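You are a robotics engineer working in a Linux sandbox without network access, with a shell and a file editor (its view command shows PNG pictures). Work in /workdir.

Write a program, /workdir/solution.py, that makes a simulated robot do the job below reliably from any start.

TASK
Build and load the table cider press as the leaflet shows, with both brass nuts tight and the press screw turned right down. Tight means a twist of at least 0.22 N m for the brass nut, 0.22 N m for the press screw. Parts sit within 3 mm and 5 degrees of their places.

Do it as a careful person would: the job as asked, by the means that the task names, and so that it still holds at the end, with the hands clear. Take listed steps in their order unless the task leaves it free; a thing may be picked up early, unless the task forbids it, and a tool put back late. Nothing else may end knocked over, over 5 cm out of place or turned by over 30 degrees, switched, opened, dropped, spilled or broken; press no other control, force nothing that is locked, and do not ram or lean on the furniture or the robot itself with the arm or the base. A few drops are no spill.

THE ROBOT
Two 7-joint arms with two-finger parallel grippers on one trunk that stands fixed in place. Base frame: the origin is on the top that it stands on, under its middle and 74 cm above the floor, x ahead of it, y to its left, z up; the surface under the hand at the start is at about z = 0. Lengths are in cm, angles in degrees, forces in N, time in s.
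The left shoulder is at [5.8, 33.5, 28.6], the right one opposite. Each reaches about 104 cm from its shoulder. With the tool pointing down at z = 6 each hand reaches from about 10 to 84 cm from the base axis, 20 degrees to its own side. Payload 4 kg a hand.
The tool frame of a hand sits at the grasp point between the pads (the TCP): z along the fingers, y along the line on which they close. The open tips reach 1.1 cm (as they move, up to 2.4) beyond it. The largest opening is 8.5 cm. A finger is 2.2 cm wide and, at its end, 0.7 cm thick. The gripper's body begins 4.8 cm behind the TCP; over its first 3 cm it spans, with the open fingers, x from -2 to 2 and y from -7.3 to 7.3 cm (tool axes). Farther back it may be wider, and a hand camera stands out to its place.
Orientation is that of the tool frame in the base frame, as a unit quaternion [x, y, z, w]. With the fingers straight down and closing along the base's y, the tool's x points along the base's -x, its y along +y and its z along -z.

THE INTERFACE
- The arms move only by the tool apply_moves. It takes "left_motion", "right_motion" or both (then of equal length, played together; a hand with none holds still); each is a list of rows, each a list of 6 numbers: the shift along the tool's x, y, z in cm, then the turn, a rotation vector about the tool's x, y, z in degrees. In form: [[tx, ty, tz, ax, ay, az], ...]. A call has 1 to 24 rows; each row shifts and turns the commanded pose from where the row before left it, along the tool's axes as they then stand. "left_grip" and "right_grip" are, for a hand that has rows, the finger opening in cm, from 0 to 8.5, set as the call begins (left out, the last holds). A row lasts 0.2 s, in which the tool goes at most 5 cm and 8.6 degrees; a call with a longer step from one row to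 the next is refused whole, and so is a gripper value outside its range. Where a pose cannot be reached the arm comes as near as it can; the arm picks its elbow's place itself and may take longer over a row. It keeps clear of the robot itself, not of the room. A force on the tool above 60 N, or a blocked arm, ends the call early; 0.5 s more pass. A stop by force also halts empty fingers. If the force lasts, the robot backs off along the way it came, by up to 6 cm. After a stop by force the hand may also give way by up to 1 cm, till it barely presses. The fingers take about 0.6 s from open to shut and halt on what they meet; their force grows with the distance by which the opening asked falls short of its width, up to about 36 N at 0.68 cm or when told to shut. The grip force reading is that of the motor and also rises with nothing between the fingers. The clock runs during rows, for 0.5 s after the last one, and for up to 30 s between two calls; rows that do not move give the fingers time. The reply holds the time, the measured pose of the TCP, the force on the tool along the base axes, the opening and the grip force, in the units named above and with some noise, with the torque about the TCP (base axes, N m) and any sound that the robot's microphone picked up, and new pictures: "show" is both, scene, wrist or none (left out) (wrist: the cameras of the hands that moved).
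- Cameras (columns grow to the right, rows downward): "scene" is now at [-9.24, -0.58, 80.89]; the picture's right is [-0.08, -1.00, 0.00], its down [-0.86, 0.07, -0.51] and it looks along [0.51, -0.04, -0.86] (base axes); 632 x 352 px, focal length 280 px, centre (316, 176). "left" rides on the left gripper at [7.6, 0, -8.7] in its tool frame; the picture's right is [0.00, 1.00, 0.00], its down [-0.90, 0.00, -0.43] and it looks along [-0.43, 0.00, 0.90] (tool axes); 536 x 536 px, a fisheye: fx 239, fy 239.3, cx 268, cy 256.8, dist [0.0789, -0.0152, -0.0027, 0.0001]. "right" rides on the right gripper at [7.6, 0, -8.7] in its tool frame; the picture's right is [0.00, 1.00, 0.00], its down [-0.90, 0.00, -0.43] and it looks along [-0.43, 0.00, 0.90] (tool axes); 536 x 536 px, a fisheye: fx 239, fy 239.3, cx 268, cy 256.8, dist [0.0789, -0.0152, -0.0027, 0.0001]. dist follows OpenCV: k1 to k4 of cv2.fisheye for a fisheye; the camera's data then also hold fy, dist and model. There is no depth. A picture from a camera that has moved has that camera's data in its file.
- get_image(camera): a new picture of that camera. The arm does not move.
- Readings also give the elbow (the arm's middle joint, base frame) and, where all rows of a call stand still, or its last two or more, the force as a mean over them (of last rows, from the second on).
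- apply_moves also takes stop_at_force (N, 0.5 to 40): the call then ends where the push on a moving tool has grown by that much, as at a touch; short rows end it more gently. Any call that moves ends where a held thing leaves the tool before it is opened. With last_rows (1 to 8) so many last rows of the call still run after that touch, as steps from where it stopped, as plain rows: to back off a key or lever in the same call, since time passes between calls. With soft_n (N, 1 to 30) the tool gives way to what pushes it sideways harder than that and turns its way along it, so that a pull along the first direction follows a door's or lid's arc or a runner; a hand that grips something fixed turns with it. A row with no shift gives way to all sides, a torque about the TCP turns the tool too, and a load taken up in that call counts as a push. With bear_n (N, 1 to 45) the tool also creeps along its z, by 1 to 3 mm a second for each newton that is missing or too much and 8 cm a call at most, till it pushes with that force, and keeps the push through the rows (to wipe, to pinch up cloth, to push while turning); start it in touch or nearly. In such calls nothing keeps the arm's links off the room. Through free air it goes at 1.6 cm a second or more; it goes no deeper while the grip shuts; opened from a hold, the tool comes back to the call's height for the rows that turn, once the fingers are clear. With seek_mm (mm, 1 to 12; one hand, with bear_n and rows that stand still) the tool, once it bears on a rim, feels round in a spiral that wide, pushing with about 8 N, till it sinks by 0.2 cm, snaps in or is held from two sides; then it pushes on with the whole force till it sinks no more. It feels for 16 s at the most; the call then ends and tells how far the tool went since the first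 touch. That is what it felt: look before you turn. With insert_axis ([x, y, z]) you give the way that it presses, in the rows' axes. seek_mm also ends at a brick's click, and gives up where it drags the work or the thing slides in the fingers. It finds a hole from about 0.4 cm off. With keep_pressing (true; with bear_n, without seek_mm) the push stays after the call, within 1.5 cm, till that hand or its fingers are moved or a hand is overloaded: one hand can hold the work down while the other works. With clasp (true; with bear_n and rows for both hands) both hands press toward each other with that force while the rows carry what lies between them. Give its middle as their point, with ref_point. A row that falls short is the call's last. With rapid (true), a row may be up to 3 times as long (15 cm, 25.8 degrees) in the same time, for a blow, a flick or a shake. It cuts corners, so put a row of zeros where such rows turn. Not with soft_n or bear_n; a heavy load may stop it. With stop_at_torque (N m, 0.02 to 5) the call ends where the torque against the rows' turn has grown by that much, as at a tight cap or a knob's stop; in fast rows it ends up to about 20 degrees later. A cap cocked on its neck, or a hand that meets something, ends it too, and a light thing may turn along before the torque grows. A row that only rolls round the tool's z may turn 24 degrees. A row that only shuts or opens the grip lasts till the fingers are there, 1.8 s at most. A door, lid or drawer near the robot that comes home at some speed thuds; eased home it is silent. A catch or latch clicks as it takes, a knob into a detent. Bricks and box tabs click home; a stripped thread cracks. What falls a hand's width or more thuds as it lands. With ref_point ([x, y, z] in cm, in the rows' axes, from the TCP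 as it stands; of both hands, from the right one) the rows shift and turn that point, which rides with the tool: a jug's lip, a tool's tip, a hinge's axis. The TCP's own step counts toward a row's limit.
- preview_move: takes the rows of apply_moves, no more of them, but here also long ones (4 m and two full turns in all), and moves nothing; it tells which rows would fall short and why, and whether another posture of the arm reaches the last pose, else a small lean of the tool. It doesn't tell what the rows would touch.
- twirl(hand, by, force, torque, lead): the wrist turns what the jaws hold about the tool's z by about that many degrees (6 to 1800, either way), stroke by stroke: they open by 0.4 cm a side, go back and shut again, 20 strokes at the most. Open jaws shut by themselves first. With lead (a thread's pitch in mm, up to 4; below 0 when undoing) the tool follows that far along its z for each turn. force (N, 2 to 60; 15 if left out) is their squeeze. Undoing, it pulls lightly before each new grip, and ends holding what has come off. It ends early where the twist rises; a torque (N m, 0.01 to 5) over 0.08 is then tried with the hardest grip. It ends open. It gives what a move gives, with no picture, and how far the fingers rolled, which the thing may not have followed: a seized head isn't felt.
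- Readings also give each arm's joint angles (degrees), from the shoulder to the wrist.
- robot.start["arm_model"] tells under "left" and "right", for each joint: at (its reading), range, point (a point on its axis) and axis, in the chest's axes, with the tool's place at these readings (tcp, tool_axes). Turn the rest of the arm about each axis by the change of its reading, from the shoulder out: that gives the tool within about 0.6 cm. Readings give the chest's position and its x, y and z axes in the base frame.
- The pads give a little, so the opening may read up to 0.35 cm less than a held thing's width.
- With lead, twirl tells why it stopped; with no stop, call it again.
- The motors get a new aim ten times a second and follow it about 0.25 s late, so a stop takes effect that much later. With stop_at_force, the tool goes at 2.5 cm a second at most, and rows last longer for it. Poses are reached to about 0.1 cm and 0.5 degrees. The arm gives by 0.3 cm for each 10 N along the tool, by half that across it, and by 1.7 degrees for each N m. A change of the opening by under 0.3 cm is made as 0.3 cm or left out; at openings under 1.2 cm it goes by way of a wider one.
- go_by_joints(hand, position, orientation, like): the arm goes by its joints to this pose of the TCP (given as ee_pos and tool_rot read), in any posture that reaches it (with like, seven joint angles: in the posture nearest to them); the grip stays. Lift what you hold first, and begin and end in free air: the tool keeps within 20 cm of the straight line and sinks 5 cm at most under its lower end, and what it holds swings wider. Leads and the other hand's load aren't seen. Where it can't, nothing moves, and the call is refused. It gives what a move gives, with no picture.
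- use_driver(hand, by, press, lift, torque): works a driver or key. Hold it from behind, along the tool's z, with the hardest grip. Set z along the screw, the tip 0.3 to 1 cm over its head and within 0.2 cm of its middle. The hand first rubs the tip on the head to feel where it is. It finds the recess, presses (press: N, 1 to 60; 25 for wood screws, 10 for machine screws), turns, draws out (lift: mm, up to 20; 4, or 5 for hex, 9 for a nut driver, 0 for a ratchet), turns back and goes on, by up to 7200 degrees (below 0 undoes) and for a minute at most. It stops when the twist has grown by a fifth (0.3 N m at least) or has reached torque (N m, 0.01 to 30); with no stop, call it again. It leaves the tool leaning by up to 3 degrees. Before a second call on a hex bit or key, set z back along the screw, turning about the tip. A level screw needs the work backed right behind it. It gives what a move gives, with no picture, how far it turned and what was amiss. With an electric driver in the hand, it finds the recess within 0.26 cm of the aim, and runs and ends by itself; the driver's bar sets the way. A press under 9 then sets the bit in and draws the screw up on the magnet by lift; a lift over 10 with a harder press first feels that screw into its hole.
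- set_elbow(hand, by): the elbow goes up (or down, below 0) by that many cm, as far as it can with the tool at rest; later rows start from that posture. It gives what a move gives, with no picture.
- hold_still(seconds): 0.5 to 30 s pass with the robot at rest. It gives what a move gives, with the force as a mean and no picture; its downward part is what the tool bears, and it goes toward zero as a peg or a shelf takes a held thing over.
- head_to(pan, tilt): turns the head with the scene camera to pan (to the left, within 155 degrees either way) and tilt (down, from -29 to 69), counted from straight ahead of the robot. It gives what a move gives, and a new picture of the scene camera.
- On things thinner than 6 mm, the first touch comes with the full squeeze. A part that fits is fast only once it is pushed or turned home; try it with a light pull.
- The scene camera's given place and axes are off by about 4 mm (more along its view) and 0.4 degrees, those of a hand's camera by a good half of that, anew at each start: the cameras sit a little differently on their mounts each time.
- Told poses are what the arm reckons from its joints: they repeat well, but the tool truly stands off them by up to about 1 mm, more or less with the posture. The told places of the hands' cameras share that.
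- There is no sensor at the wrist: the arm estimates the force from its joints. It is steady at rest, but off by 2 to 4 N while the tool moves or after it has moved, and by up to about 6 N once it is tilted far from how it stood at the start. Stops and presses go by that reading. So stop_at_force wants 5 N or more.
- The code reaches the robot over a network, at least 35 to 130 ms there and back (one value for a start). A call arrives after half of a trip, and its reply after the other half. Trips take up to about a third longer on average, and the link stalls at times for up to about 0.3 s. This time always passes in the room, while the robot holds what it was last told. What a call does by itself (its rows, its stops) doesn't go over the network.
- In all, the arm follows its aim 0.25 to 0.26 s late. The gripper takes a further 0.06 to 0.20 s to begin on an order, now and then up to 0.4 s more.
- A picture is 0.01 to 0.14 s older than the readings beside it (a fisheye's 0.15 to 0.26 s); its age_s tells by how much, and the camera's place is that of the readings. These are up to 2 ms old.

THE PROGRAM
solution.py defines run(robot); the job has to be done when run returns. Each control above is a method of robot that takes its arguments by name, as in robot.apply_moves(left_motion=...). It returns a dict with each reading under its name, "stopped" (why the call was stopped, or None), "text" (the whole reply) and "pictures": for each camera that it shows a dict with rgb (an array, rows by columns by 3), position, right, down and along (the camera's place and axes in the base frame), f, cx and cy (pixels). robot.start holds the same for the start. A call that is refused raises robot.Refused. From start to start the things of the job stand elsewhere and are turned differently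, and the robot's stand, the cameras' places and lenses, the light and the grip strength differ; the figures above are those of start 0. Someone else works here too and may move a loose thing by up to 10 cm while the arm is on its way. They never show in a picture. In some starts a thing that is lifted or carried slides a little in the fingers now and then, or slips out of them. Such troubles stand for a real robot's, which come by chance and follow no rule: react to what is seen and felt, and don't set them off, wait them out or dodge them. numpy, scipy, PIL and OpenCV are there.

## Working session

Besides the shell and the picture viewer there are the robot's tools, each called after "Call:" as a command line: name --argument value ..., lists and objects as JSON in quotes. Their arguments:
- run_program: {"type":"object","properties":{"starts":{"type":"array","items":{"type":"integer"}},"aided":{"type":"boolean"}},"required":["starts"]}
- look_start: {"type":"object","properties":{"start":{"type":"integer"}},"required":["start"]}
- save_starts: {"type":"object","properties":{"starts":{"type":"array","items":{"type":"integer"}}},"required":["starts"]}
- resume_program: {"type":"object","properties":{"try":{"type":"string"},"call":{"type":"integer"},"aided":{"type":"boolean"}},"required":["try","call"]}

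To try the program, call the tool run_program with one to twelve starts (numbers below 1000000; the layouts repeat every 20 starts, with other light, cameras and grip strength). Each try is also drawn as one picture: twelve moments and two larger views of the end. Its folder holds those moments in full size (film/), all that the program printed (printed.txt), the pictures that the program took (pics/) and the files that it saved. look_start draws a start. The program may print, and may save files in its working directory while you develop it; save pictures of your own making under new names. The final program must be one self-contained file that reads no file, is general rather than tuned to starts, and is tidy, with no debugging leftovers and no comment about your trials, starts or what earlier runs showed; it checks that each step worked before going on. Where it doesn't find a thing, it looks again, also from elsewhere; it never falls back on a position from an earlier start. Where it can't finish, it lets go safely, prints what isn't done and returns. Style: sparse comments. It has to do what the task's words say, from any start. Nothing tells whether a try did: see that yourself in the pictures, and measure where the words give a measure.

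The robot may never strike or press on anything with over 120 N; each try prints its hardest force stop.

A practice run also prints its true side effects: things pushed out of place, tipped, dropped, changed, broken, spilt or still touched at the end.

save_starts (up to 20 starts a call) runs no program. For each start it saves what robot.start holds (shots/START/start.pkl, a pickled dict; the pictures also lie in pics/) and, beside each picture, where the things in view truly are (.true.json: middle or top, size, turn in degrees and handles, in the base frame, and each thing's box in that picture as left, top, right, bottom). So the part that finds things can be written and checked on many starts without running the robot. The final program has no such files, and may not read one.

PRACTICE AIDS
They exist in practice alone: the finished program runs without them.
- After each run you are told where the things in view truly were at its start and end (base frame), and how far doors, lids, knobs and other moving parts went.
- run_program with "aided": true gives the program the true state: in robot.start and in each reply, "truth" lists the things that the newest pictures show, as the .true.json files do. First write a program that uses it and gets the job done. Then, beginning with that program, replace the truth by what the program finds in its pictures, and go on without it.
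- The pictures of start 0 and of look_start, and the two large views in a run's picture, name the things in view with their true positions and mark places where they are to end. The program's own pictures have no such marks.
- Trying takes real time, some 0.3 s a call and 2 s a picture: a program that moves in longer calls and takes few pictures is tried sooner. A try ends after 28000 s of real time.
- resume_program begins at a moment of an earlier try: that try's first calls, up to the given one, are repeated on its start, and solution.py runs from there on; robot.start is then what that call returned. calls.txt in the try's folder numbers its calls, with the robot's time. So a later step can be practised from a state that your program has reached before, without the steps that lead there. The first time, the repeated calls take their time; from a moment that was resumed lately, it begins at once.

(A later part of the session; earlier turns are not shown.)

```bash
cd /workdir; grep Mem /tmp/mon.txt | awk '{print $3}' | sort -n | tail -1; grep -h "robot_link" /tmp/mon.txt | awk '{print $2}' | sort -n | tail -1; grep -v "REVIEW\|set_elbow\|not where it was" runs/015_start36/log.txt | sed -n '26,400p' | cut -c1-230 | grep -v "^\[[0-9 ]*\]  plan"| tail -120
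```

```text
1779
269760
[390 718]  seated [-0.07  0.    0.  ] [('stave', 0.7)] err [-0.04  0.    0.  ] lean 0.5/0
[390 718] BRING stave
[400 735] BRING stave
[403 745]  confirm [-0.05  0.   -0.  ] [('stave', 0.82)] err [-0.05 -0.03  0.  ] lean 0.0/0
[405 748]  confirm [ 0.  0. -0.] [('stave', 0.73)] err [-0.04 -0.03 -0.  ] lean 0.0/0
[409 754]  picked 0.88
[412 764]  sight hold [-0.  0. -0.] [-0.  0.  0.] seat [ 0.04 -0.01 -0.  ] [0.27, 0.24, 0.15, 0.13, 0.14, 0.18, 0.19, 0.8] err [ 0.14 -0.02  0.03] lean 0.0/0
[415 770]  sight hold [ 0.2   0.92 -0.85] [ 0.22 -0.09 -0.35] seat [-0.01  0.04  0.  ] [0.3, 0.31, 0.17, 0.22, 0.16, 0.61, 0.55, 0.79] err [-0.13 -0.06  0.24] lean 0.9/0
[418 774]    call apply_moves {'stop_at_force': 6.5} [ 43.38 -14.89  16.02] F [-0.5, -0.2, -2.2] T [0.44, -0.05, -0.16] o 0.88 j7 87.4 stopped in row 4 (left hand): the force on the tool changed by as much []
[419 775]    call apply_moves {'stop_at_force': 6.5} [ 43.39 -14.91  16.03] F [-0.5, -0.1, -2.3] T [0.35, -0.14, -0.22] o 0.88 j7 87.4 stopped in row 4 (left hand): the force on the tool changed by as much []
[421 777]  sight hold [ 0. -0. -0.] [-0. -0.  0.] seat [ 0.04 -0.01  0.  ] [0.29, 0.24, 0.23, 0.15, 0.22, 0.24, 0.25, 0.76] err [-0.11 -0.12  0.1 ] lean 0.2/1
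[424 781]    call apply_moves {'stop_at_force': 6.5} [ 43.49 -14.98  16.09] F [-0.1, -0.6, -2.2] T [0.3, -0.11, -0.1] o 0.88 j7 87.2 stopped in row 4 (left hand): the force on the tool changed by as much []
[425 782]    call apply_moves {'stop_at_force': 6.5} [ 43.43 -14.94  16.06] F [-0.7, -1.1, -3.1] T [0.38, -0.3, 0.03] o 0.88 j7 87.2 stopped in row 4 (left hand): the force on the tool changed by as much []
[426 787]    call apply_moves {'bear_n': 8, 'seek_mm': 5} [ 43.33 -14.99  13.97] F [-0.7, -1.5, 0.1] T [0.39, -0.07, 0.0] o 0.88 j7 85.2 stopped in row 4 (left hand): it sank and bears again, or is held from ['the left tool went s
[427 788]  release at [-0.16 -0.08  0.13] F [-1.0, -0.8, 3.9]
[430 792]  seated [ 0.17 -0.01  0.  ] [('stave', 0.57)] err [ 0.14 -0.13  0.  ] lean 1.2/0
[430 792] BRING top hoop
[434 807]  confirm [0.07 0.05 0.  ] [(' hoop', 0.93)] err [ 0.01 -0.08 -0.02] lean 0.0/0
[436 812]  confirm [-0.01  0.    0.  ] [(' hoop', 0.86)] err [-0.   -0.08 -0.01] lean 0.0/0
[440 818]  picked 1.76
[442 825]  sight hold [ 0.  0. -0.] [-0. -0.  0.] seat [ 0.05 -0.05  0.  ] [0.63, 0.42, 0.28, 0.19, 0.13, 0.6] err [-0.03 -0.03 -0.02] lean 0.1/0
[445 829]  sight hold [ 0.  0. -0.] [0. 0. 0.] seat [-0.01  0.02  0.  ] [0.51, 0.43, 0.23, 0.21, 0.18, 0.56] err [-0.03 -0.1   0.05] lean 0.2/0
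[448 833]  release at [0.02 0.03 0.07] F [-0.4, -0.7, -0.6]
[451 837]  seated [0.08 0.08 0.  ] [(' hoop', 0.67)] err [ 0.   -0.11 -0.01] lean 0.0/0
[451 837] BRING pulp bag
[453 841]  confirm [-0.    0.04 -0.  ] [('p bag', 0.77)] err [-0.04 -0.01 -0.05] lean 0.0/0
[455 844]  confirm [ 0. -0. -0.] [('p bag', 0.63)] err [-0.04 -0.01 -0.05] lean 0.0/0
[459 851]  picked 2.16
[461 856]  sight hold [ 0.  0. -0.] [0. 0. 0.] seat [-0.15 -0.05  0.  ] [0.37, 0.22, 0.21, 0.23, 0.22, 0.67] err [-0.05 -0.08  0.01] lean 0.3/0
[464 860]  sight hold [ 0. -0. -0.] [ 0. -0.  0.] seat [-0.02  0.02  0.  ] [0.44, 0.29, 0.21, 0.26, 0.2, 0.67] err [-0.03 -0.07  0.07] lean 0.3/0
[468 872]    call apply_moves {'stop_at_force': 6.5} [42.83 -8.21 13.05] F [-0.5, 0.4, -1.3] T [-0.13, -0.03, 0.1] o 2.16 j7 71.2 stopped in row 18 (right hand): the force on the tool changed by as mu []
[468 872]  release at [ 0.12  0.01 -0.02] F [-0.5, 0.4, -1.3]
[471 876]  seated [ 0.03 -0.03  0.  ] [('p bag', 0.46)] err [-0.14 -0.06  0.  ] lean 0.0/0
[471 876] BRING pressing plate
[473 881]  confirm [0.04 0.08 0.  ] [('plate', 0.67)] err [-0.04  0.01 -0.05] lean 0.0/0
[475 884]  confirm [ 0.   -0.02  0.  ] [('plate', 0.62)] err [-0.04 -0.   -0.05] lean 0.0/0
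[479 891]  picked 4.2
[482 899]  sight hold [ 0. -0.  0.] [ 0. -0.  0.] seat [0.12 0.06 0.  ] [0.67, 0.32, 0.23, 0.23, 0.27, 0.76] err [ 0.01 -0.02  0.04] lean 0.3/0
[485 902]  sight hold [ 0. -0.  0.] [0. 0. 0.] seat [0.01 0.01 0.  ] [0.64, 0.37, 0.26, 0.26, 0.21, 0.81] err [-0.04 -0.05  0.  ] lean 0.1/0
[488 909]  release at [-0.01  0.05 -0.02] F [-1.4, -0.3, -0.2]
[491 912]  seated [-0.02  0.06  0.  ] [('plate', 0.67)] err [-0.06 -0.01  0.  ] lean 0.0/0
[491 912] BRING beam
[493 916]  confirm [0.04 0.13 0.  ] [('beam', 0.83)] err [ 0.04 -0.04  0.  ] lean 0.0/0
[495 919]  confirm [-0.01  0.    0.  ] [('beam', 0.61)] err [ 0.03 -0.04  0.  ] lean 0.0/0
[499 925]  picked 3.41
[501 929]  sight hold [-0. -0. -0.] [-0.  0.  0.] seat [ 0.04 -0.02  0.  ] [0.73, 0.33, 0.23, 0.16, 0.09, None] err [ 0.14 -0.11  0.05] lean 0.1/0
[504 933]  sight hold [ 0.  0. -0.] [0. 0. 0.] seat [-0.04  0.07  0.  ] [0.71, 0.4, 0.27, 0.21, 0.18, None] err [ 0.05 -0.08 -0.  ] lean 0.3/0
[507 937]    call apply_moves {'stop_at_force': 6.5} [ 44.88 -10.22  22.49] F [1.5, -1.7, -4.4] T [-0.19, -0.08, 0.04] o 3.41 j7 102.2 stopped in row 10 (right hand): the force on the tool changed by as mu []
[508 939]    call apply_moves {'stop_at_force': 6.5} [ 44.87 -10.25  21.81] F [1.1, -1.2, -4.6] T [-0.07, -0.06, -0.05] o 3.41 j7 102.0 stopped in row 6 (right hand): the force on the tool changed by as muc []
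[509 942]    call apply_moves {'stop_at_force': 6.5} [ 44.81 -10.3   19.59] F [1.1, -1.6, -3.8] T [-0.24, -0.19, -0.04] o 3.41 j7 101.2 stopped in row 13 (right hand): the force on the tool changed by as mu []
[509 942]  release at [ 0.02 -0.05  0.07] F [1.1, -1.6, -3.8]
[512 946]  seated [-0.05  0.07  0.  ] [('beam', 0.61)] err [-0.02 -0.    0.  ] lean 0.0/0
[512 946] BRING washer
[514 954]  confirm [ 0.02 -0.01 -0.  ] [('asher', 0.8)] err [-4.2  -4.32  0.  ] lean 0.0/0
[516 959]  confirm [-0.04 -0.06  0.  ] [('asher', 0.75)] err [-4.23 -4.38  0.  ] lean 0.0/0
[520 965]  picked 2.48
[522 970]  sight hold [ 0.  0. -0.] [-0. -0. -0.] seat [ 0.   -0.09  0.  ] [0.56, 0.43, 0.23, 0.09, 0.12, 0.52] err [  9.81 -33.94  22.74] lean 0.2/0
[525 974]  sight hold [-0. -0.  0.] [ 0. -0.  0.] seat [-0.01  0.03  0.  ] [0.44, 0.4, 0.17, 0.06, 0.15, 0.55] err [  9.84 -34.03  20.27] lean 0.0/0
[528 978]  release at [-0.02 -0.05  0.53] F [1.7, -0.5, 0.4]
[531 982]  seated [-0.02 -0.    0.  ] [('asher', 0.78)] err [  9.85 -34.04  16.8 ] lean 0.0/0
[531 982] BRING washer
[533 987]  confirm [-0.   -0.04 -0.  ] [('asher', 0.74)] err [ 0.02 -0.11 -0.  ] lean 0.0/0
[535 991]  confirm [-0.01 -0.01  0.  ] [('asher', 0.79)] err [ 0.01 -0.12 -0.  ] lean 0.0/0
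[539 998]  picked 2.48
[541 1004]  sight hold [-0. -0. -0.] [0. 0. 0.] seat [ 0.06  0.03 -0.  ] [0.52, 0.43, 0.32, 0.08, 0.08, 0.57] err [-0.04 -0.02  0.06] lean 0.4/1
[544 1008]  sight hold [-0. -0.  0.] [-0.  0.  0.] seat [-0.01  0.02 -0.  ] [0.56, 0.39, 0.16, 0.04, 0.09, 0.6] err [-0.03 -0.05  0.  ] lean 0.3/1
[547 1012]  release at [-0.   -0.02  0.62] F [0.2, 0.8, 1.3]
[550 1016]  seated [-0.04 -0.08  0.  ] [('asher', 0.76)] err [-0.09 -0.06  0.  ] lean 0.0/0
[550 1016] BRING brass nut
[552 1020]  confirm [-0.03  0.02  0.  ] [('s nut', 0.7), ('screw', 0.51)] 
[554 1023]  confirm [-0.   -0.01 -0.  ] [('s nut', 0.78), ('screw', 0.52)] 
[558 1030]  picked 2.96
[560 1035]  sight hold [-0.  0. -0.] [-0.  0.  0.] seat [-0.06 -0.03  0.  ] [0.68, 0.55, 0.16, 0.31, 0.25, 0.52] 
[563 1038]  sight hold [ 0. -0. -0.] [0. 0. 0.] seat [-0.01 -0.05  0.  ] [0.63, 0.42, 0.1, 0.26, 0.29, 0.49] 
[566 1043]  release at [0.01 0.03 0.05] F [0.4, -0.4, 5.2]
[569 1047]  seated [0.02 0.01 0.  ] [('s nut', 0.69)] 
[569 1047] BRING brass nut
[571 1051]  confirm [-0.   -0.01 -0.  ] [('s nut', 0.92), ('screw', 0.45)] 
[573 1054]  confirm [-0.01 -0.01  0.  ] [('s nut', 0.89), ('screw', 0.46)] 
[577 1061]  picked 2.96
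[579 1067]  sight hold [ 0. -0. -0.] [-0. -0.  0.] seat [ 0.02  0.02 -0.  ] [0.68, 0.55, 0.1, 0.31, 0.32, 0.58] 
[582 1070]  sight hold [ 0.  0. -0.] [-0. -0.  0.] seat [ 0.03  0.05 -0.  ] [0.75, 0.51, 0.08, 0.31, 0.32, 0.59] 
[585 1075]  release at [-0.06  0.02  0.06] F [-3.5, -1.4, 5.8]
[588 1079]  seated [-0.06  0.01  0.  ] [('s nut', 0.84)] 
[588 1079] TIGHTEN brass nut [ 35.15  -0.26  19.9   -0.     0.   -16.08]
[593 1090]  track brass nut [ 35.01  -0.42  20.03  -0.     0.   -16.46] moved [-0.14 -0.17  0.13] score 0.7 base [ 42.84  -8.11   1.2    0.     0.   134.52]
[597 1145]    call twirl {'by': 720, 'lead': 1.25, 'torque': 0.4} [34.99 -0.42 22.49] F [0.9, 0.8, 0.4] T [-0.06, 0.12, 0.03] o 4.49 j7 -58.8  ['fingers rolled: 720.0', 'strokes: 5']
[598 1208]    call twirl {'by': 720, 'lead': 1.25, 'torque': 0.4} [35.   -0.43 22.31] F [-0.2, 1.0, 1.0] T [-0.22, 0.1, -0.05] o 4.49 j7 -51.0  ['fingers rolled: 720.0', 'strokes: 6']
[599 1272]    call twirl {'by': 720, 'lead': 1.25, 'torque': 0.4} [35.01 -0.42 22.11] F [-0.9, 0.9, -0.3] T [-0.17, -0.06, 0.03] o 4.49 j7 -51.4  ['fingers rolled: 720.0', 'strokes: 6']
[600 1284]    call twirl {'by': 720, 'lead': 1.25, 'torque': 0.4} [35.01 -0.44 22.11] F [-0.3, 0.3, 0.7] T [-0.1, -0.07, -0.08] o 4.49 j7 -70.3 the twist at the wrist rose to the torque asked for ['fingers rolled: 11.0', 'strokes:
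[601 1295]    call twirl {'by': 720, 'lead': 1.25, 'torque': 0.4} [35.   -0.42 22.11] F [-0.5, -0.1, 1.0] T [-0.07, -0.03, 0.04] o 4.49 j7 -72.1 the twist at the wrist rose to the torque asked for ['fingers rolled: 1.0', 'strokes:
[607 1311]  track brass nut [ 35.    -0.44  19.26  -0.     0.   -38.3 ] moved [-0.01 -0.02 -0.77] score 0.48 base [ 42.81  -8.29   1.2    0.     0.   135.09]
[607 1311] tight [ 35.    -0.44  19.26  -0.     0.   -38.3 ] [('s nut', 0.7), ('base', 0.6), ('s nut', 0.48), ('base', 0.55)]
[607 1311] TIGHTEN brass nut [ 50.52 -16.07  19.9   -0.     0.    -0.15]
[613 1324]  track brass nut [ 50.59 -15.92  20.03  -0.     0.    -0.86] moved [0.07 0.15 0.13] score 0.77 base [ 42.8   -8.31   1.2    0.     0.   135.02]
[617 1380]    call twirl {'by': 720, 'lead': 1.25, 'torque': 0.4} [ 50.55 -15.91  22.6 ] F [0.0, -0.2, 1.4] T [0.07, 0.05, -0.03] o 4.49 j7 -68.5  ['fingers rolled: 720.0', 'strokes: 5']
[618 1442]    call twirl {'by': 720, 'lead': 1.25, 'torque': 0.4} [ 50.61 -15.86  22.45] F [0.0, -0.6, 0.6] T [0.03, 0.07, -0.07] o 4.49 j7 -67.5  ['fingers rolled: 720.0', 'strokes: 6']
[619 1505]    call twirl {'by': 720, 'lead': 1.25, 'torque': 0.4} [ 50.53 -15.93  22.25] F [-0.2, -1.2, 1.7] T [0.1, 0.01, 0.02] o 4.49 j7 -66.8  ['fingers rolled: 720.0', 'strokes: 6']
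[620 1517]    call twirl {'by': 720, 'lead': 1.25, 'torque': 0.4} [ 50.53 -15.93  22.23] F [-0.9, -0.9, 1.3] T [0.11, -0.08, -0.04] o 4.49 j7 -87.2 the twist at the wrist rose to the torque asked for ['fingers rolled: 11.0', 'stro
[621 1529]    call twirl {'by': 720, 'lead': 1.25, 'torque': 0.4} [ 50.54 -15.91  22.21] F [-1.2, -0.9, 1.3] T [0.01, -0.19, 0.06] o 4.49 j7 -92.1 the twist at the wrist rose to the torque asked for ['fingers rolled: 1.0', 'stroke
[628 1545]  track brass nut [ 50.55 -16.01  19.22  -0.     0.   -30.52] moved [-0.04 -0.09 -0.81] score 0.63 base [ 42.74  -8.17   1.2    0.     0.   134.84]
[628 1545] tight [ 50.55 -16.01  19.22  -0.     0.   -30.52] [('s nut', 0.77), ('base', 0.62), ('s nut', 0.63), ('base', 0.58)]
[628 1545] BRING press screw
[630 1550]  confirm [-0.02  0.1   0.  ] [('screw', 0.79)] 
[632 1553]  confirm [-0.04  0.01  0.  ] [('screw', 0.63)] 
[636 1560]  picked 5.6
[638 1565]  sight hold [ 0. -0. -0.] [0. 0. 0.] seat [-0.04 -0.01  0.  ] [0.7, 0.35, 0.22, 0.17, 0.18, 0.62] 
[641 1568]  sight hold [-0. -0.  0.] [0. 0. 0.] seat [-0.01 -0.01  0.  ] [0.67, 0.33, 0.27, 0.16, 0.24, 0.72] 
[644 1574]    call apply_moves {'stop_at_force': 6.5} [42.6  -8.15 24.8 ] F [1.4, -1.0, -1.9] T [0.0, 0.21, 0.05] o 5.6 j7 -55.3 stopped in row 18 (right hand): the force on the tool changed by as mu []
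[644 1574]  release at [-0.    0.01  0.07] F [1.4, -1.0, -1.9]
[647 1578]  seated [-0.03  0.03  0.  ] [('screw', 0.68)] 
[647 1578] TIGHTEN press screw [42.59 -8.15 15.   -0.    0.   -0.37]
[651 1588]  track press screw [42.68 -8.18 15.18 -0.    0.   -0.36] moved [ 0.08 -0.03  0.18] score 0.75 base [ 42.73  -8.23   1.2    0.     0.   134.74]
[655 1644]    call twirl {'by': 720, 'lead': 1.7, 'torque': 0.4} [42.65 -8.19 24.6 ] F [-0.6, -0.8, 2.5] T [0.09, -0.1, -0.05] o 6.99 j7 -80.5  ['fingers rolled: 720.0', 'strokes: 5']
[656 1706]    call twirl {'by': 720, 'lead': 1.7, 'torque': 0.4} [42.64 -8.2  24.34] F [-0.2, -0.5, 1.4] T [-0.08, -0.04, -0.09] o 6.99 j7 -80.6  ['fingers rolled: 720.0', 'strokes: 6']
[657 1777]    call twirl {'by': 720, 'lead': 1.7, 'torque': 0.4} [42.66 -8.17 24.22] F [-0.8, -0.6, 0.5] T [0.08, -0.13, -0.02] o 6.99 j7 -24.6 the twist at the wrist rose to the torque asked for ['fingers rolled: 687.0', 'strokes
[658 1789]    call twirl {'by': 720, 'lead': 1.7, 'torque': 0.4} [42.62 -8.17 24.25] F [-0.1, -0.6, 2.6] T [0.06, -0.11, -0.01] o 6.96 j7 -29.2 the twist at the wrist rose to the torque asked for ['fingers rolled: 2.0', 'strokes: 
[664 1803]  track press screw [42.68 -8.18 14.14 -0.    0.    1.46] moved [ 0.   -0.   -1.04] score 0.77 base [ 42.72  -8.27   1.2    0.     0.   134.88]
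[664 1803] tight [42.68 -8.18 14.14 -0.    0.    1.46] [('screw', 0.75), ('base', 0.67), ('screw', 0.77), ('base', 0.68)]
[665 1806] END real 3500.22 pics 206
```

View /workdir/runs/015_start36/film.png

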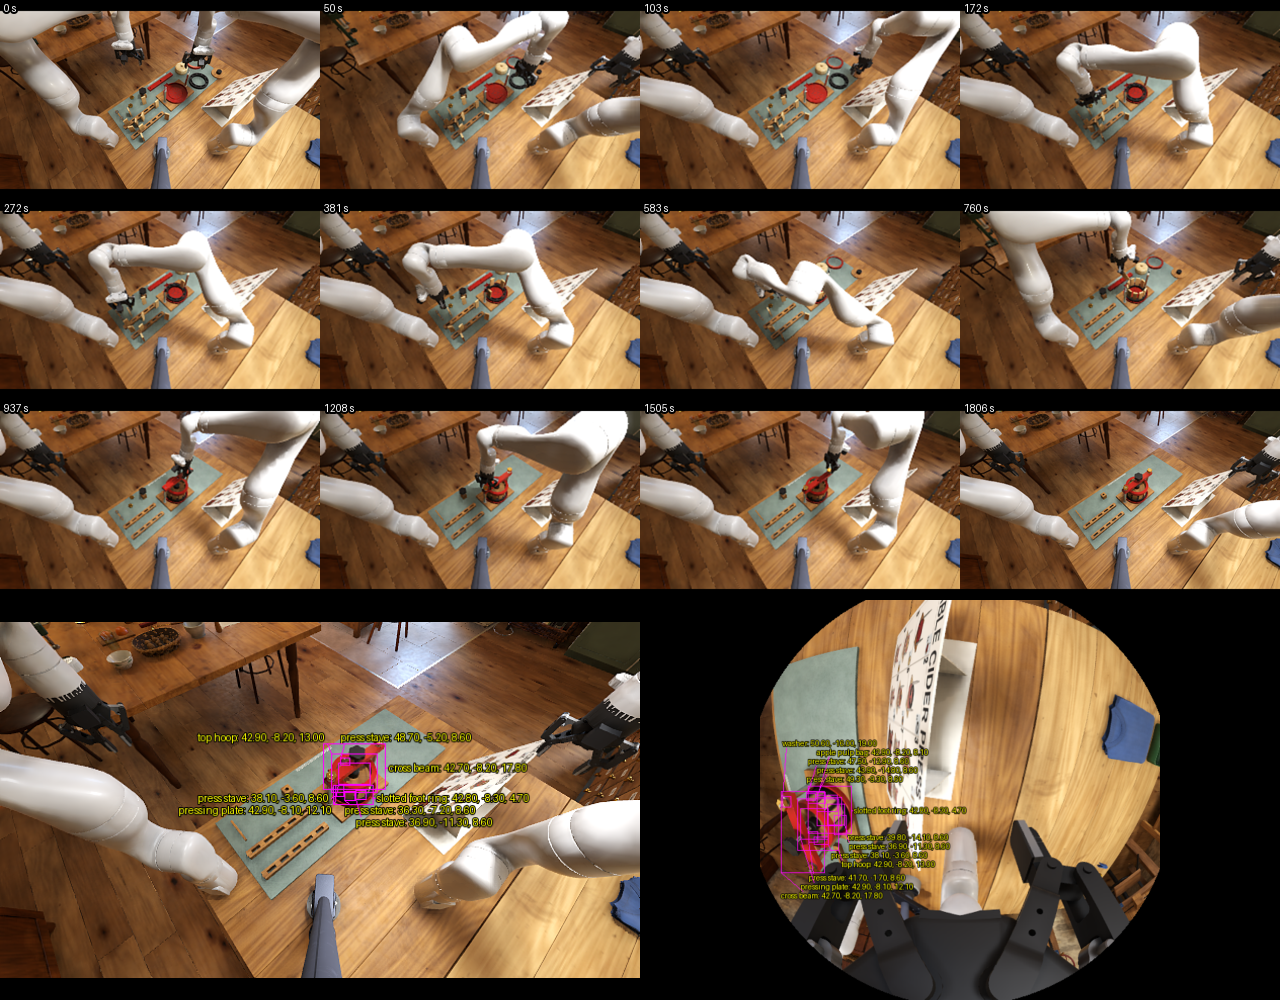

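```bash
cd /workdir; grep -v "REVIEW\|set_elbow\|not where it was\|confirm\|BRING\|picked" runs/015_start38/log.txt | cut -c1-210 | awk 'NR<27 || /seated|track|twirl|PRINT|plan.*SPOT|seek|release/'
```

```text
[40 85] SURVEY [array([-0.07,  0.08, -0.44, -0.12, -0.06, -0.02]), array([-0.07, -0.12, -0.13, -0.02,  0.09,  0.04])] missing [] 
      base [46.3 -4.6 11.2] 0.78  
      mat [49.8 -1.   0.6] 1.00  
      foot ring [ 60.7 -23.9   2.3] 0.80  
      top hoop [ 86.2 -26.8   2.2] 0.88  
      pulp bag [ 75.1 -10.2   5.2] 0.73  
      pressing plate [ 73.1 -42.4   3.1] 0.63  
      beam [58.3  7.4  2.2] 0.94  
      rack [27.2 19.4  2.2] 0.66  
      rack [20.9 13.   2.2] 0.58  
      stave [34.4 21.4  6.2] 0.77  
      stave [36.7 34.8  6.2] 0.69  
      stave [12.7 16.1  6.2] 0.65  
      stave [20.9 17.3  6.2] 0.58  
      stave [29.1 24.2  6.2] 0.81  
      stave [50.2 21.9  6.2] 0.71  
      stave [33.6 25.8  6.2] 0.79  
      stave [18.8 21.1  6.2] 0.63  
      stave [20.5 13.4  6.2] 0.65  
      stave [14.1 26.1  1.6] 0.62  
      screw holder [42.7 19.5  3.2] 0.84  
      brass nut [45.  26.   2.1] 0.71  
      brass nut [29.  30.7  2.1] 0.71  
      washer [24.4 32.9  2.2] 0.61  
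      washer [28.6 37.1  2.2] 0.67  
      press screw [36.9 15.2  3.8] 0.49 90
[56 143]  release at [-0.01 -0.03  0.54] F [1.0, 0.1, 0.1]
[59 146]  seated [0.03 0.03 0.  ] [(' ring', 0.89)] err [-0.01  0.01 -0.03] lean 0.0/0
[138 285]  release at [ 0.03  0.07 -0.01] F [0.8, -1.2, 5.2]
[141 289]  seated [0.09 0.04 0.  ] [('stave', 0.63)] err [-0.01 -0.01  0.  ] lean 0.2/0
[159 328]  release at [ 0.01 -0.04 -0.02] F [0.2, 0.5, 4.3]
[162 332]  seated [-0.07  0.01  0.  ] [('stave', 0.87)] err [-0.09  0.09  0.  ] lean 0.1/0
[199 396]  release at [-0.04  0.02 -0.  ] F [-0.3, -0.9, 3.4]
[202 400]  seated [0.01 0.   0.  ] [('stave', 0.78)] err [-0.03  0.05  0.  ] lean 0.2/0
[218 430]  release at [ 0.02 -0.01 -0.  ] F [1.4, -0.3, 4.1]
[221 433]  seated [ 0.01 -0.01  0.  ] [('stave', 0.77)] err [-0.08 -0.01  0.  ] lean 0.1/0
[238 465]  release at [ 0.04  0.01 -0.01] F [-0.4, -0.8, 5.5]
[241 469]  seated [0.03 0.01 0.  ] [('stave', 0.9)] err [-0.09 -0.01  0.  ] lean 0.2/0
[261 509]  release at [ 0.09 -0.03 -0.07] F [3.9, -0.5, 0.9]
[264 513]  seated [-0.01 -0.02 -0.  ] [('stave', 0.36)] err [-0.22  0.01 -0.  ] lean 179.9/0
[345 658]  release at [ 0.01 -0.05  0.02] F [-1.6, 2.6, 6.8]
[348 662]  seated [-0.02 -0.08 -0.  ] [('stave', 0.8)] err [-0.04 -0.06 -0.  ] lean 0.6/0
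[370 701]  release at [-0.08 -0.01  0.14] F [-3.2, 3.4, 6.1]
[373 705]  seated [-0.06 -0.01  0.  ] [('stave', 0.76)] err [ 0.07 -0.03  0.  ] lean 0.1/0
[391 742]  release at [-0.    0.05 -0.17] F [-0.7, 2.0, 1.0]
[394 746]  seated [-0.    0.06  0.  ] [('stave', 0.71)] err [ 0.03 -0.12  0.  ] lean 0.4/0
[411 779]  release at [ 0.03 -0.07  0.04] F [-1.4, 2.7, 3.6]
[414 783]  seated [ 0.11 -0.17 -0.  ] [('stave', 0.74)] err [ 0.09 -0.16 -0.  ] lean 1.3/0
[434 828]  release at [-0.03 -0.02 -0.02] F [-0.1, -1.4, 0.8]
[437 831]  seated [-0.11  0.04  0.  ] [(' hoop', 0.77)] err [-0.1   0.04 -0.02] lean 0.0/0
[454 866]  release at [ 0.11  0.02 -0.04] F [-0.5, -0.9, 1.1]
[457 870]  seated [ 0.1   0.02 -0.  ] [('p bag', 0.78)] err [-0.08 -0.01  0.  ] lean 0.0/0
[474 903]  release at [ 0.14  0.03 -0.03] F [-1.0, -0.7, 2.0]
[477 906]  seated [ 0.17  0.04 -0.  ] [('plate', 0.77)] err [-0.06 -0.01 -0.  ] lean 0.0/0
[494 936]  release at [0.03 0.06 0.  ] F [-3.8, 1.0, -1.8]
[497 940]  seated [ 0.16 -0.08  0.  ] [('beam', 0.77)] err [-0.01 -0.    0.  ] lean 0.0/0
[513 971]  release at [0.02 0.01 0.64] F [-0.9, -1.0, 1.9]
[516 975]  seated [-0.03  0.02  0.  ] [('asher', 0.71)] err [  9.78 -33.95  16.8 ] lean 0.0/0
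[532 1005]  release at [-0.02 -0.01  0.76] F [-1.9, -2.1, 0.4]
[535 1008]  seated [-0.08 -0.03  0.  ] [('asher', 0.83)] err [-0.09  0.06  0.  ] lean 0.0/0
[551 1038]  release at [ 0.08 -0.02  0.06] F [-0.4, -0.7, 1.3]
[554 1041]  seated [ 0.01 -0.01  0.  ] [('s nut', 0.82)] 
[570 1067]  release at [0.06 0.08 0.01] F [2.2, 3.1, 0.3]
[573 1071]  seated [0.05 0.05 0.  ] [('s nut', 0.7)] 
[578 1083]  track brass nut [38.45  3.19 19.93  0.    0.   15.74] moved [0.02 0.03 0.03] score 0.77 base [ 46.21  -4.63   1.2    0.    -0.   135.37]
[582 1137]    call twirl {'by': 720, 'lead': 1.25, 'torque': 0.4} [38.45  3.18 22.49] F [0.7, -1.5, -0.6] T [0.16, 0.36, 0.07] o 4.48 j7 -82.8  ['fingers rolled: 720.0', 'strokes: 5']
[583 1198]    call twirl {'by': 720, 'lead': 1.25, 'torque': 0.4} [38.46  3.19 22.17] F [-2.5, -1.4, 0.9] T [0.23, -0.39, 0.05] o 4.48 j7 -81.9  ['fingers rolled: 720.0', 'strokes: 6']
[584 1262]    call twirl {'by': 720, 'lead': 1.25, 'torque': 0.4} [38.49  3.06 21.95] F [1.1, -0.7, 1.5] T [0.03, 0.36, -0.02] o 4.48 j7 -76.1  ['fingers rolled: 720.0', 'strokes: 6']
[585 1274]    call twirl {'by': 720, 'lead': 1.25, 'torque': 0.4} [38.51  3.06 21.95] F [0.0, -0.7, 1.4] T [0.05, 0.04, -0.07] o 4.48 j7 -96.9 the twist at the wrist rose to the torque asked for ['fingers rolle
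[586 1285]    call twirl {'by': 720, 'lead': 1.25, 'torque': 0.4} [38.5   3.07 21.97] F [0.2, -1.9, 1.4] T [0.13, -0.06, 0.05] o 4.48 j7 -101.3 the twist at the wrist rose to the torque asked for ['fingers roll
[593 1302]  track brass nut [ 38.43   3.23  19.17   0.     0.   -12.15] moved [-0.01  0.05 -0.76] score 0.67 base [ 46.24  -4.6    1.2    0.     0.   135.19]
[598 1313]  track brass nut [ 54.04 -12.33  19.91   0.     0.    -1.19] moved [-0.01  0.03  0.01] score 0.79 base [ 46.24  -4.6    1.2    0.     0.   135.22]
[602 1366]    call twirl {'by': 720, 'lead': 1.25, 'torque': 0.4} [ 54.05 -12.32  22.44] F [-0.2, -1.6, 0.5] T [0.12, 0.12, -0.07] o 4.48 j7 -75.5  ['fingers rolled: 720.0', 'strokes: 5']
[603 1428]    call twirl {'by': 720, 'lead': 1.25, 'torque': 0.4} [ 54.03 -12.3   22.21] F [-1.3, -1.6, 1.1] T [0.05, -0.1, -0.13] o 4.48 j7 -75.8  ['fingers rolled: 720.0', 'strokes: 6']
[604 1488]    call twirl {'by': 720, 'lead': 1.25, 'torque': 0.4} [ 54.07 -12.31  22.01] F [-1.7, -2.7, 1.8] T [0.39, -0.15, 0.03] o 4.48 j7 -76.6  ['fingers rolled: 720.0', 'strokes: 6']
[605 1500]    call twirl {'by': 720, 'lead': 1.25, 'torque': 0.4} [ 54.07 -12.32  22.01] F [0.4, -1.8, 0.2] T [0.03, 0.17, -0.14] o 4.48 j7 -95.0 the twist at the wrist rose to the torque asked for ['fingers ro
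[606 1511]    call twirl {'by': 720, 'lead': 1.25, 'torque': 0.4} [ 54.06 -12.32  22.  ] F [-1.0, -2.4, 0.6] T [0.33, -0.09, -0.19] o 4.48 j7 -97.4 the twist at the wrist rose to the torque asked for ['fingers 
[613 1528]  track brass nut [ 54.04 -12.3   19.15  -0.     0.   -25.52] moved [-0.01  0.03 -0.76] score 0.74 base [ 46.16  -4.53   1.2    0.     0.   134.99]
[613 1528]  plan right 20.58 [36.37 16.17  2.88] w 1 tilt 3.43 3.43 to [ 63.64 -23.87   3.04] SPOT
[615 1533]  plan right 20.54 [36.3  16.24  2.88] w 1 tilt 3.4 3.4 to [ 63.64 -23.86   3.02] SPOT
[630 1558]  release at [-0.   -0.03 -0.11] F [-2.2, -0.9, 0.4]
[633 1562]  seated [ 0.   -0.01  0.  ] [('screw', 0.73)] 
[651 1597]  release at [-0.04 -0.05  0.14] F [-0.5, 1.7, -1.3]
[654 1601]  seated [ 0.05 -0.05  0.  ] [('screw', 0.6)] 
[659 1616]  track press screw [ 46.34  -4.57  15.07   0.     0.   108.63] moved [-0.05  0.06  0.07] score 0.77 base [ 46.18  -4.5    1.2    0.     0.   135.06]
[663 1672]    call twirl {'by': 720, 'lead': 1.7, 'torque': 0.4} [46.39 -4.67 24.57] F [-0.5, -0.2, 0.8] T [-0.07, 0.1, -0.1] o 7.0 j7 -93.4  ['fingers rolled: 720.0', 'strokes: 5']
[664 1733]    call twirl {'by': 720, 'lead': 1.7, 'torque': 0.4} [46.29 -4.57 24.2 ] F [-0.4, -1.7, 1.2] T [0.14, 0.03, -0.14] o 7.0 j7 -93.2  ['fingers rolled: 720.0', 'strokes: 6']
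[665 1794]    call twirl {'by': 720, 'lead': 1.7, 'torque': 0.4} [47.94 -5.65 23.15] F [-2.5, -2.0, 1.6] T [0.39, -0.25, -0.18] o 7.0 j7 -175.3  ['fingers rolled: 597.0', 'strokes: 7']
[666 1836]    call twirl {'by': 720, 'lead': 1.7, 'torque': 0.4} [45.6  -3.99 23.09] F [-1.8, -2.7, 0.5] T [0.33, -0.08, 0.14] o 8.48 j7 -35.2 the twist at the wrist rose to the torque asked for ['fingers rolle
[667 1848]    call twirl {'by': 720, 'lead': 1.7, 'torque': 0.4} [45.59 -3.92 23.16] F [-1.2, -2.7, 1.0] T [0.24, 0.04, -0.02] o 6.84 j7 -41.6 the twist at the wrist rose to the torque asked for ['fingers rolle
[674 1864]  track press screw [ 46.8   -4.35  14.07   0.     0.   109.37] moved [ 0.46  0.22 -1.  ] score 0.78 base [ 46.17  -4.55   1.2    0.     0.   135.16]
```

```bash
cd /workdir; sed -n '/BRING foot/,/BRING stave/p' runs/015_start44/log.txt | cut -c1-230 | head -40; echo; sed -n '/SURVEY/,$p' runs/015_start47/log.txt | cut -c1-230 | tail -14; grep -h -A0 "SURVEY" runs/015*/log.txt
```

```text
[40 85] BRING foot ring
[40 85]  plan right 1.69 [ 57.2  -27.52   2.27] w 2.39 tilt 0.0 0.0 to [42.7  -7.99  4.67] 
[42 118]  confirm [ 0.   -0.02  0.  ] [(' ring', 0.88)] err [-0.1   0.06 -0.03] lean 0.0/0
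[42 118]  plan right 1.62 [ 57.2  -27.54   2.27] w 2.39 tilt 0.0 0.0 to [42.7  -7.99  4.67] 
[44 122]  confirm [ 0.01 -0.02  0.  ] [(' ring', 0.86)] err [-0.09  0.04 -0.03] lean 0.0/0
[48 129]  picked 2.39
[49 131]    call apply_moves {} [ 63.31 -30.71  20.42] F [0.5, 0.1, -0.7] T [-0.06, 0.03, -0.15] o 0.0 j7 60.7 stopped in row 5 (right hand): the held thing left the tool; the comma []
[49 131] PRINT Trying again: the foot ring slipped out [(' ring', 0.86)]
[57 146] REVIEW (array([ 57.2 , -27.59]), 22) missing ['brass nut'] top hoop [ 82.2 -28.2   2.2] 0.80 ; pulp bag [ 69.1 -12.1   5.2] 0.71 ; pressing plate [ 71.2 -47.6   2.9] 0.59 10; beam [54.7  4.   2.2] 0.93 ; stave [26.  21.3 
[57 146] BRING foot ring
[57 146]  plan right 1.59 [ 57.16 -27.68   2.27] w 2.39 tilt 0.0 0.0 to [42.7  -7.99  4.67] 
[59 151]  confirm [ 0.   -0.02  0.  ] [(' ring', 0.85)] err [-0.03  0.   -0.03] lean 0.0/0
[59 151]  plan right 1.56 [ 57.17 -27.7    2.27] w 2.39 tilt 0.0 0.0 to [42.7  -7.99  4.67] 
[61 154]  confirm [-0.01 -0.01  0.  ] [(' ring', 0.84)] err [-0.05 -0.   -0.03] lean 0.0/0
[65 160]  picked 2.39
[67 167]  sight hold [-0. -0.  0.] [ 0.   -0.    0.55] seat [ 0.01 -0.15  0.  ] [0.31, 0.44, 0.65, 0.57, 0.39, 0.57] err [ 0.01 -0.04 -0.02] lean 0.1/2
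[70 170]  sight hold [ 0. -0.  0.] [0. 0. 0.] seat [-0.01 -0.06  0.  ] [0.65, 0.63, 0.58, 0.15, 0.17, 0.6] err [-0.06 -0.04  0.01] lean 0.4/2
[73 174]  release at [-0.05  0.01  0.01] F [0.9, 1.1, 1.3]
[76 179]  seated [-0.09 -0.02  0.  ] [(' ring', 0.87)] err [-0.09 -0.01 -0.03] lean 0.0/0
[76 179] BRING stave

    ~~~~~~~~~~~^^^^^^^^^^^^^^^^^^
  File "solution.py", line 1297, in insist
    return action(*what)
  File "solution.py", line 1696, in new
    r = old(self, *a, **k)
  File "solution.py", line 1451, in bring
    seat = self.pick(step, plan)
  File "solution.py", line 1696, in new
    r = old(self, *a, **k)
  File "solution.py", line 1488, in pick
    self.world.ghosts += [(thing.shape, thing.middle)] * (thing.trust < SURE)
                         ~~~~~~~~~~~~~~~~~~~~~~~~~~~~~~^~~~~~~~~~~~~~~~~~~~~~
TypeError: can't multiply sequence by non-int of type 'numpy.bool'
 [(' ring', 0.86)]
[40 85] SURVEY [array([ 0.04, -0.17,  0.01, -0.04,  0.23,  0.11]), array([-0.04,  0.  , -0.08, -0.18,  0.06,  0.03])] missing ['screw holder'] 
--
[41 84] SURVEY [array([ 0.09, -0.01, -0.15, -0.24, -0.1 , -0.05]), array([ 0.04,  0.02, -0.28, -0.09,  0.03,  0.01])] missing ['screw holder'] 
--
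[40 85] SURVEY [array([-0.07,  0.08, -0.44, -0.12, -0.06, -0.02]), array([-0.07, -0.12, -0.13, -0.02,  0.09,  0.04])] missing [] 
--
[41 84] SURVEY [array([-0.06,  0.01, -0.06,  0.01, -0.05, -0.01]), array([0.04, 0.12, 0.12, 0.07, 0.19, 0.09])] missing ['press screw'] 
--
[41 84] SURVEY [array([ 0.06,  0.06, -0.12, -0.02, -0.05, -0.03]), array([ 0.14, -0.05, -0.34, -0.14,  0.02, -0.  ])] missing ['screw holder', 'stave', 'press screw'] 
--
[40 85] SURVEY [array([-0.05,  0.19, -0.35, -0.09,  0.04,  0.02]), array([-0.02,  0.15,  0.13, -0.23,  0.02,  0.01])] missing ['brass nut'] 
--
[40 91] SURVEY [array([-0.02,  0.07, -0.65, -0.38,  0.  ,  0.  ]), array([-0.12,  0.04, -0.52, -0.23, -0.08, -0.03])] missing [] 
--
[39 82] SURVEY [array([ 0.07,  0.25,  0.42, -0.06,  0.09,  0.04]), array([-0.04,  0.25, -0.01, -0.14, -0.05, -0.02])] missing ['screw holder'] 
```

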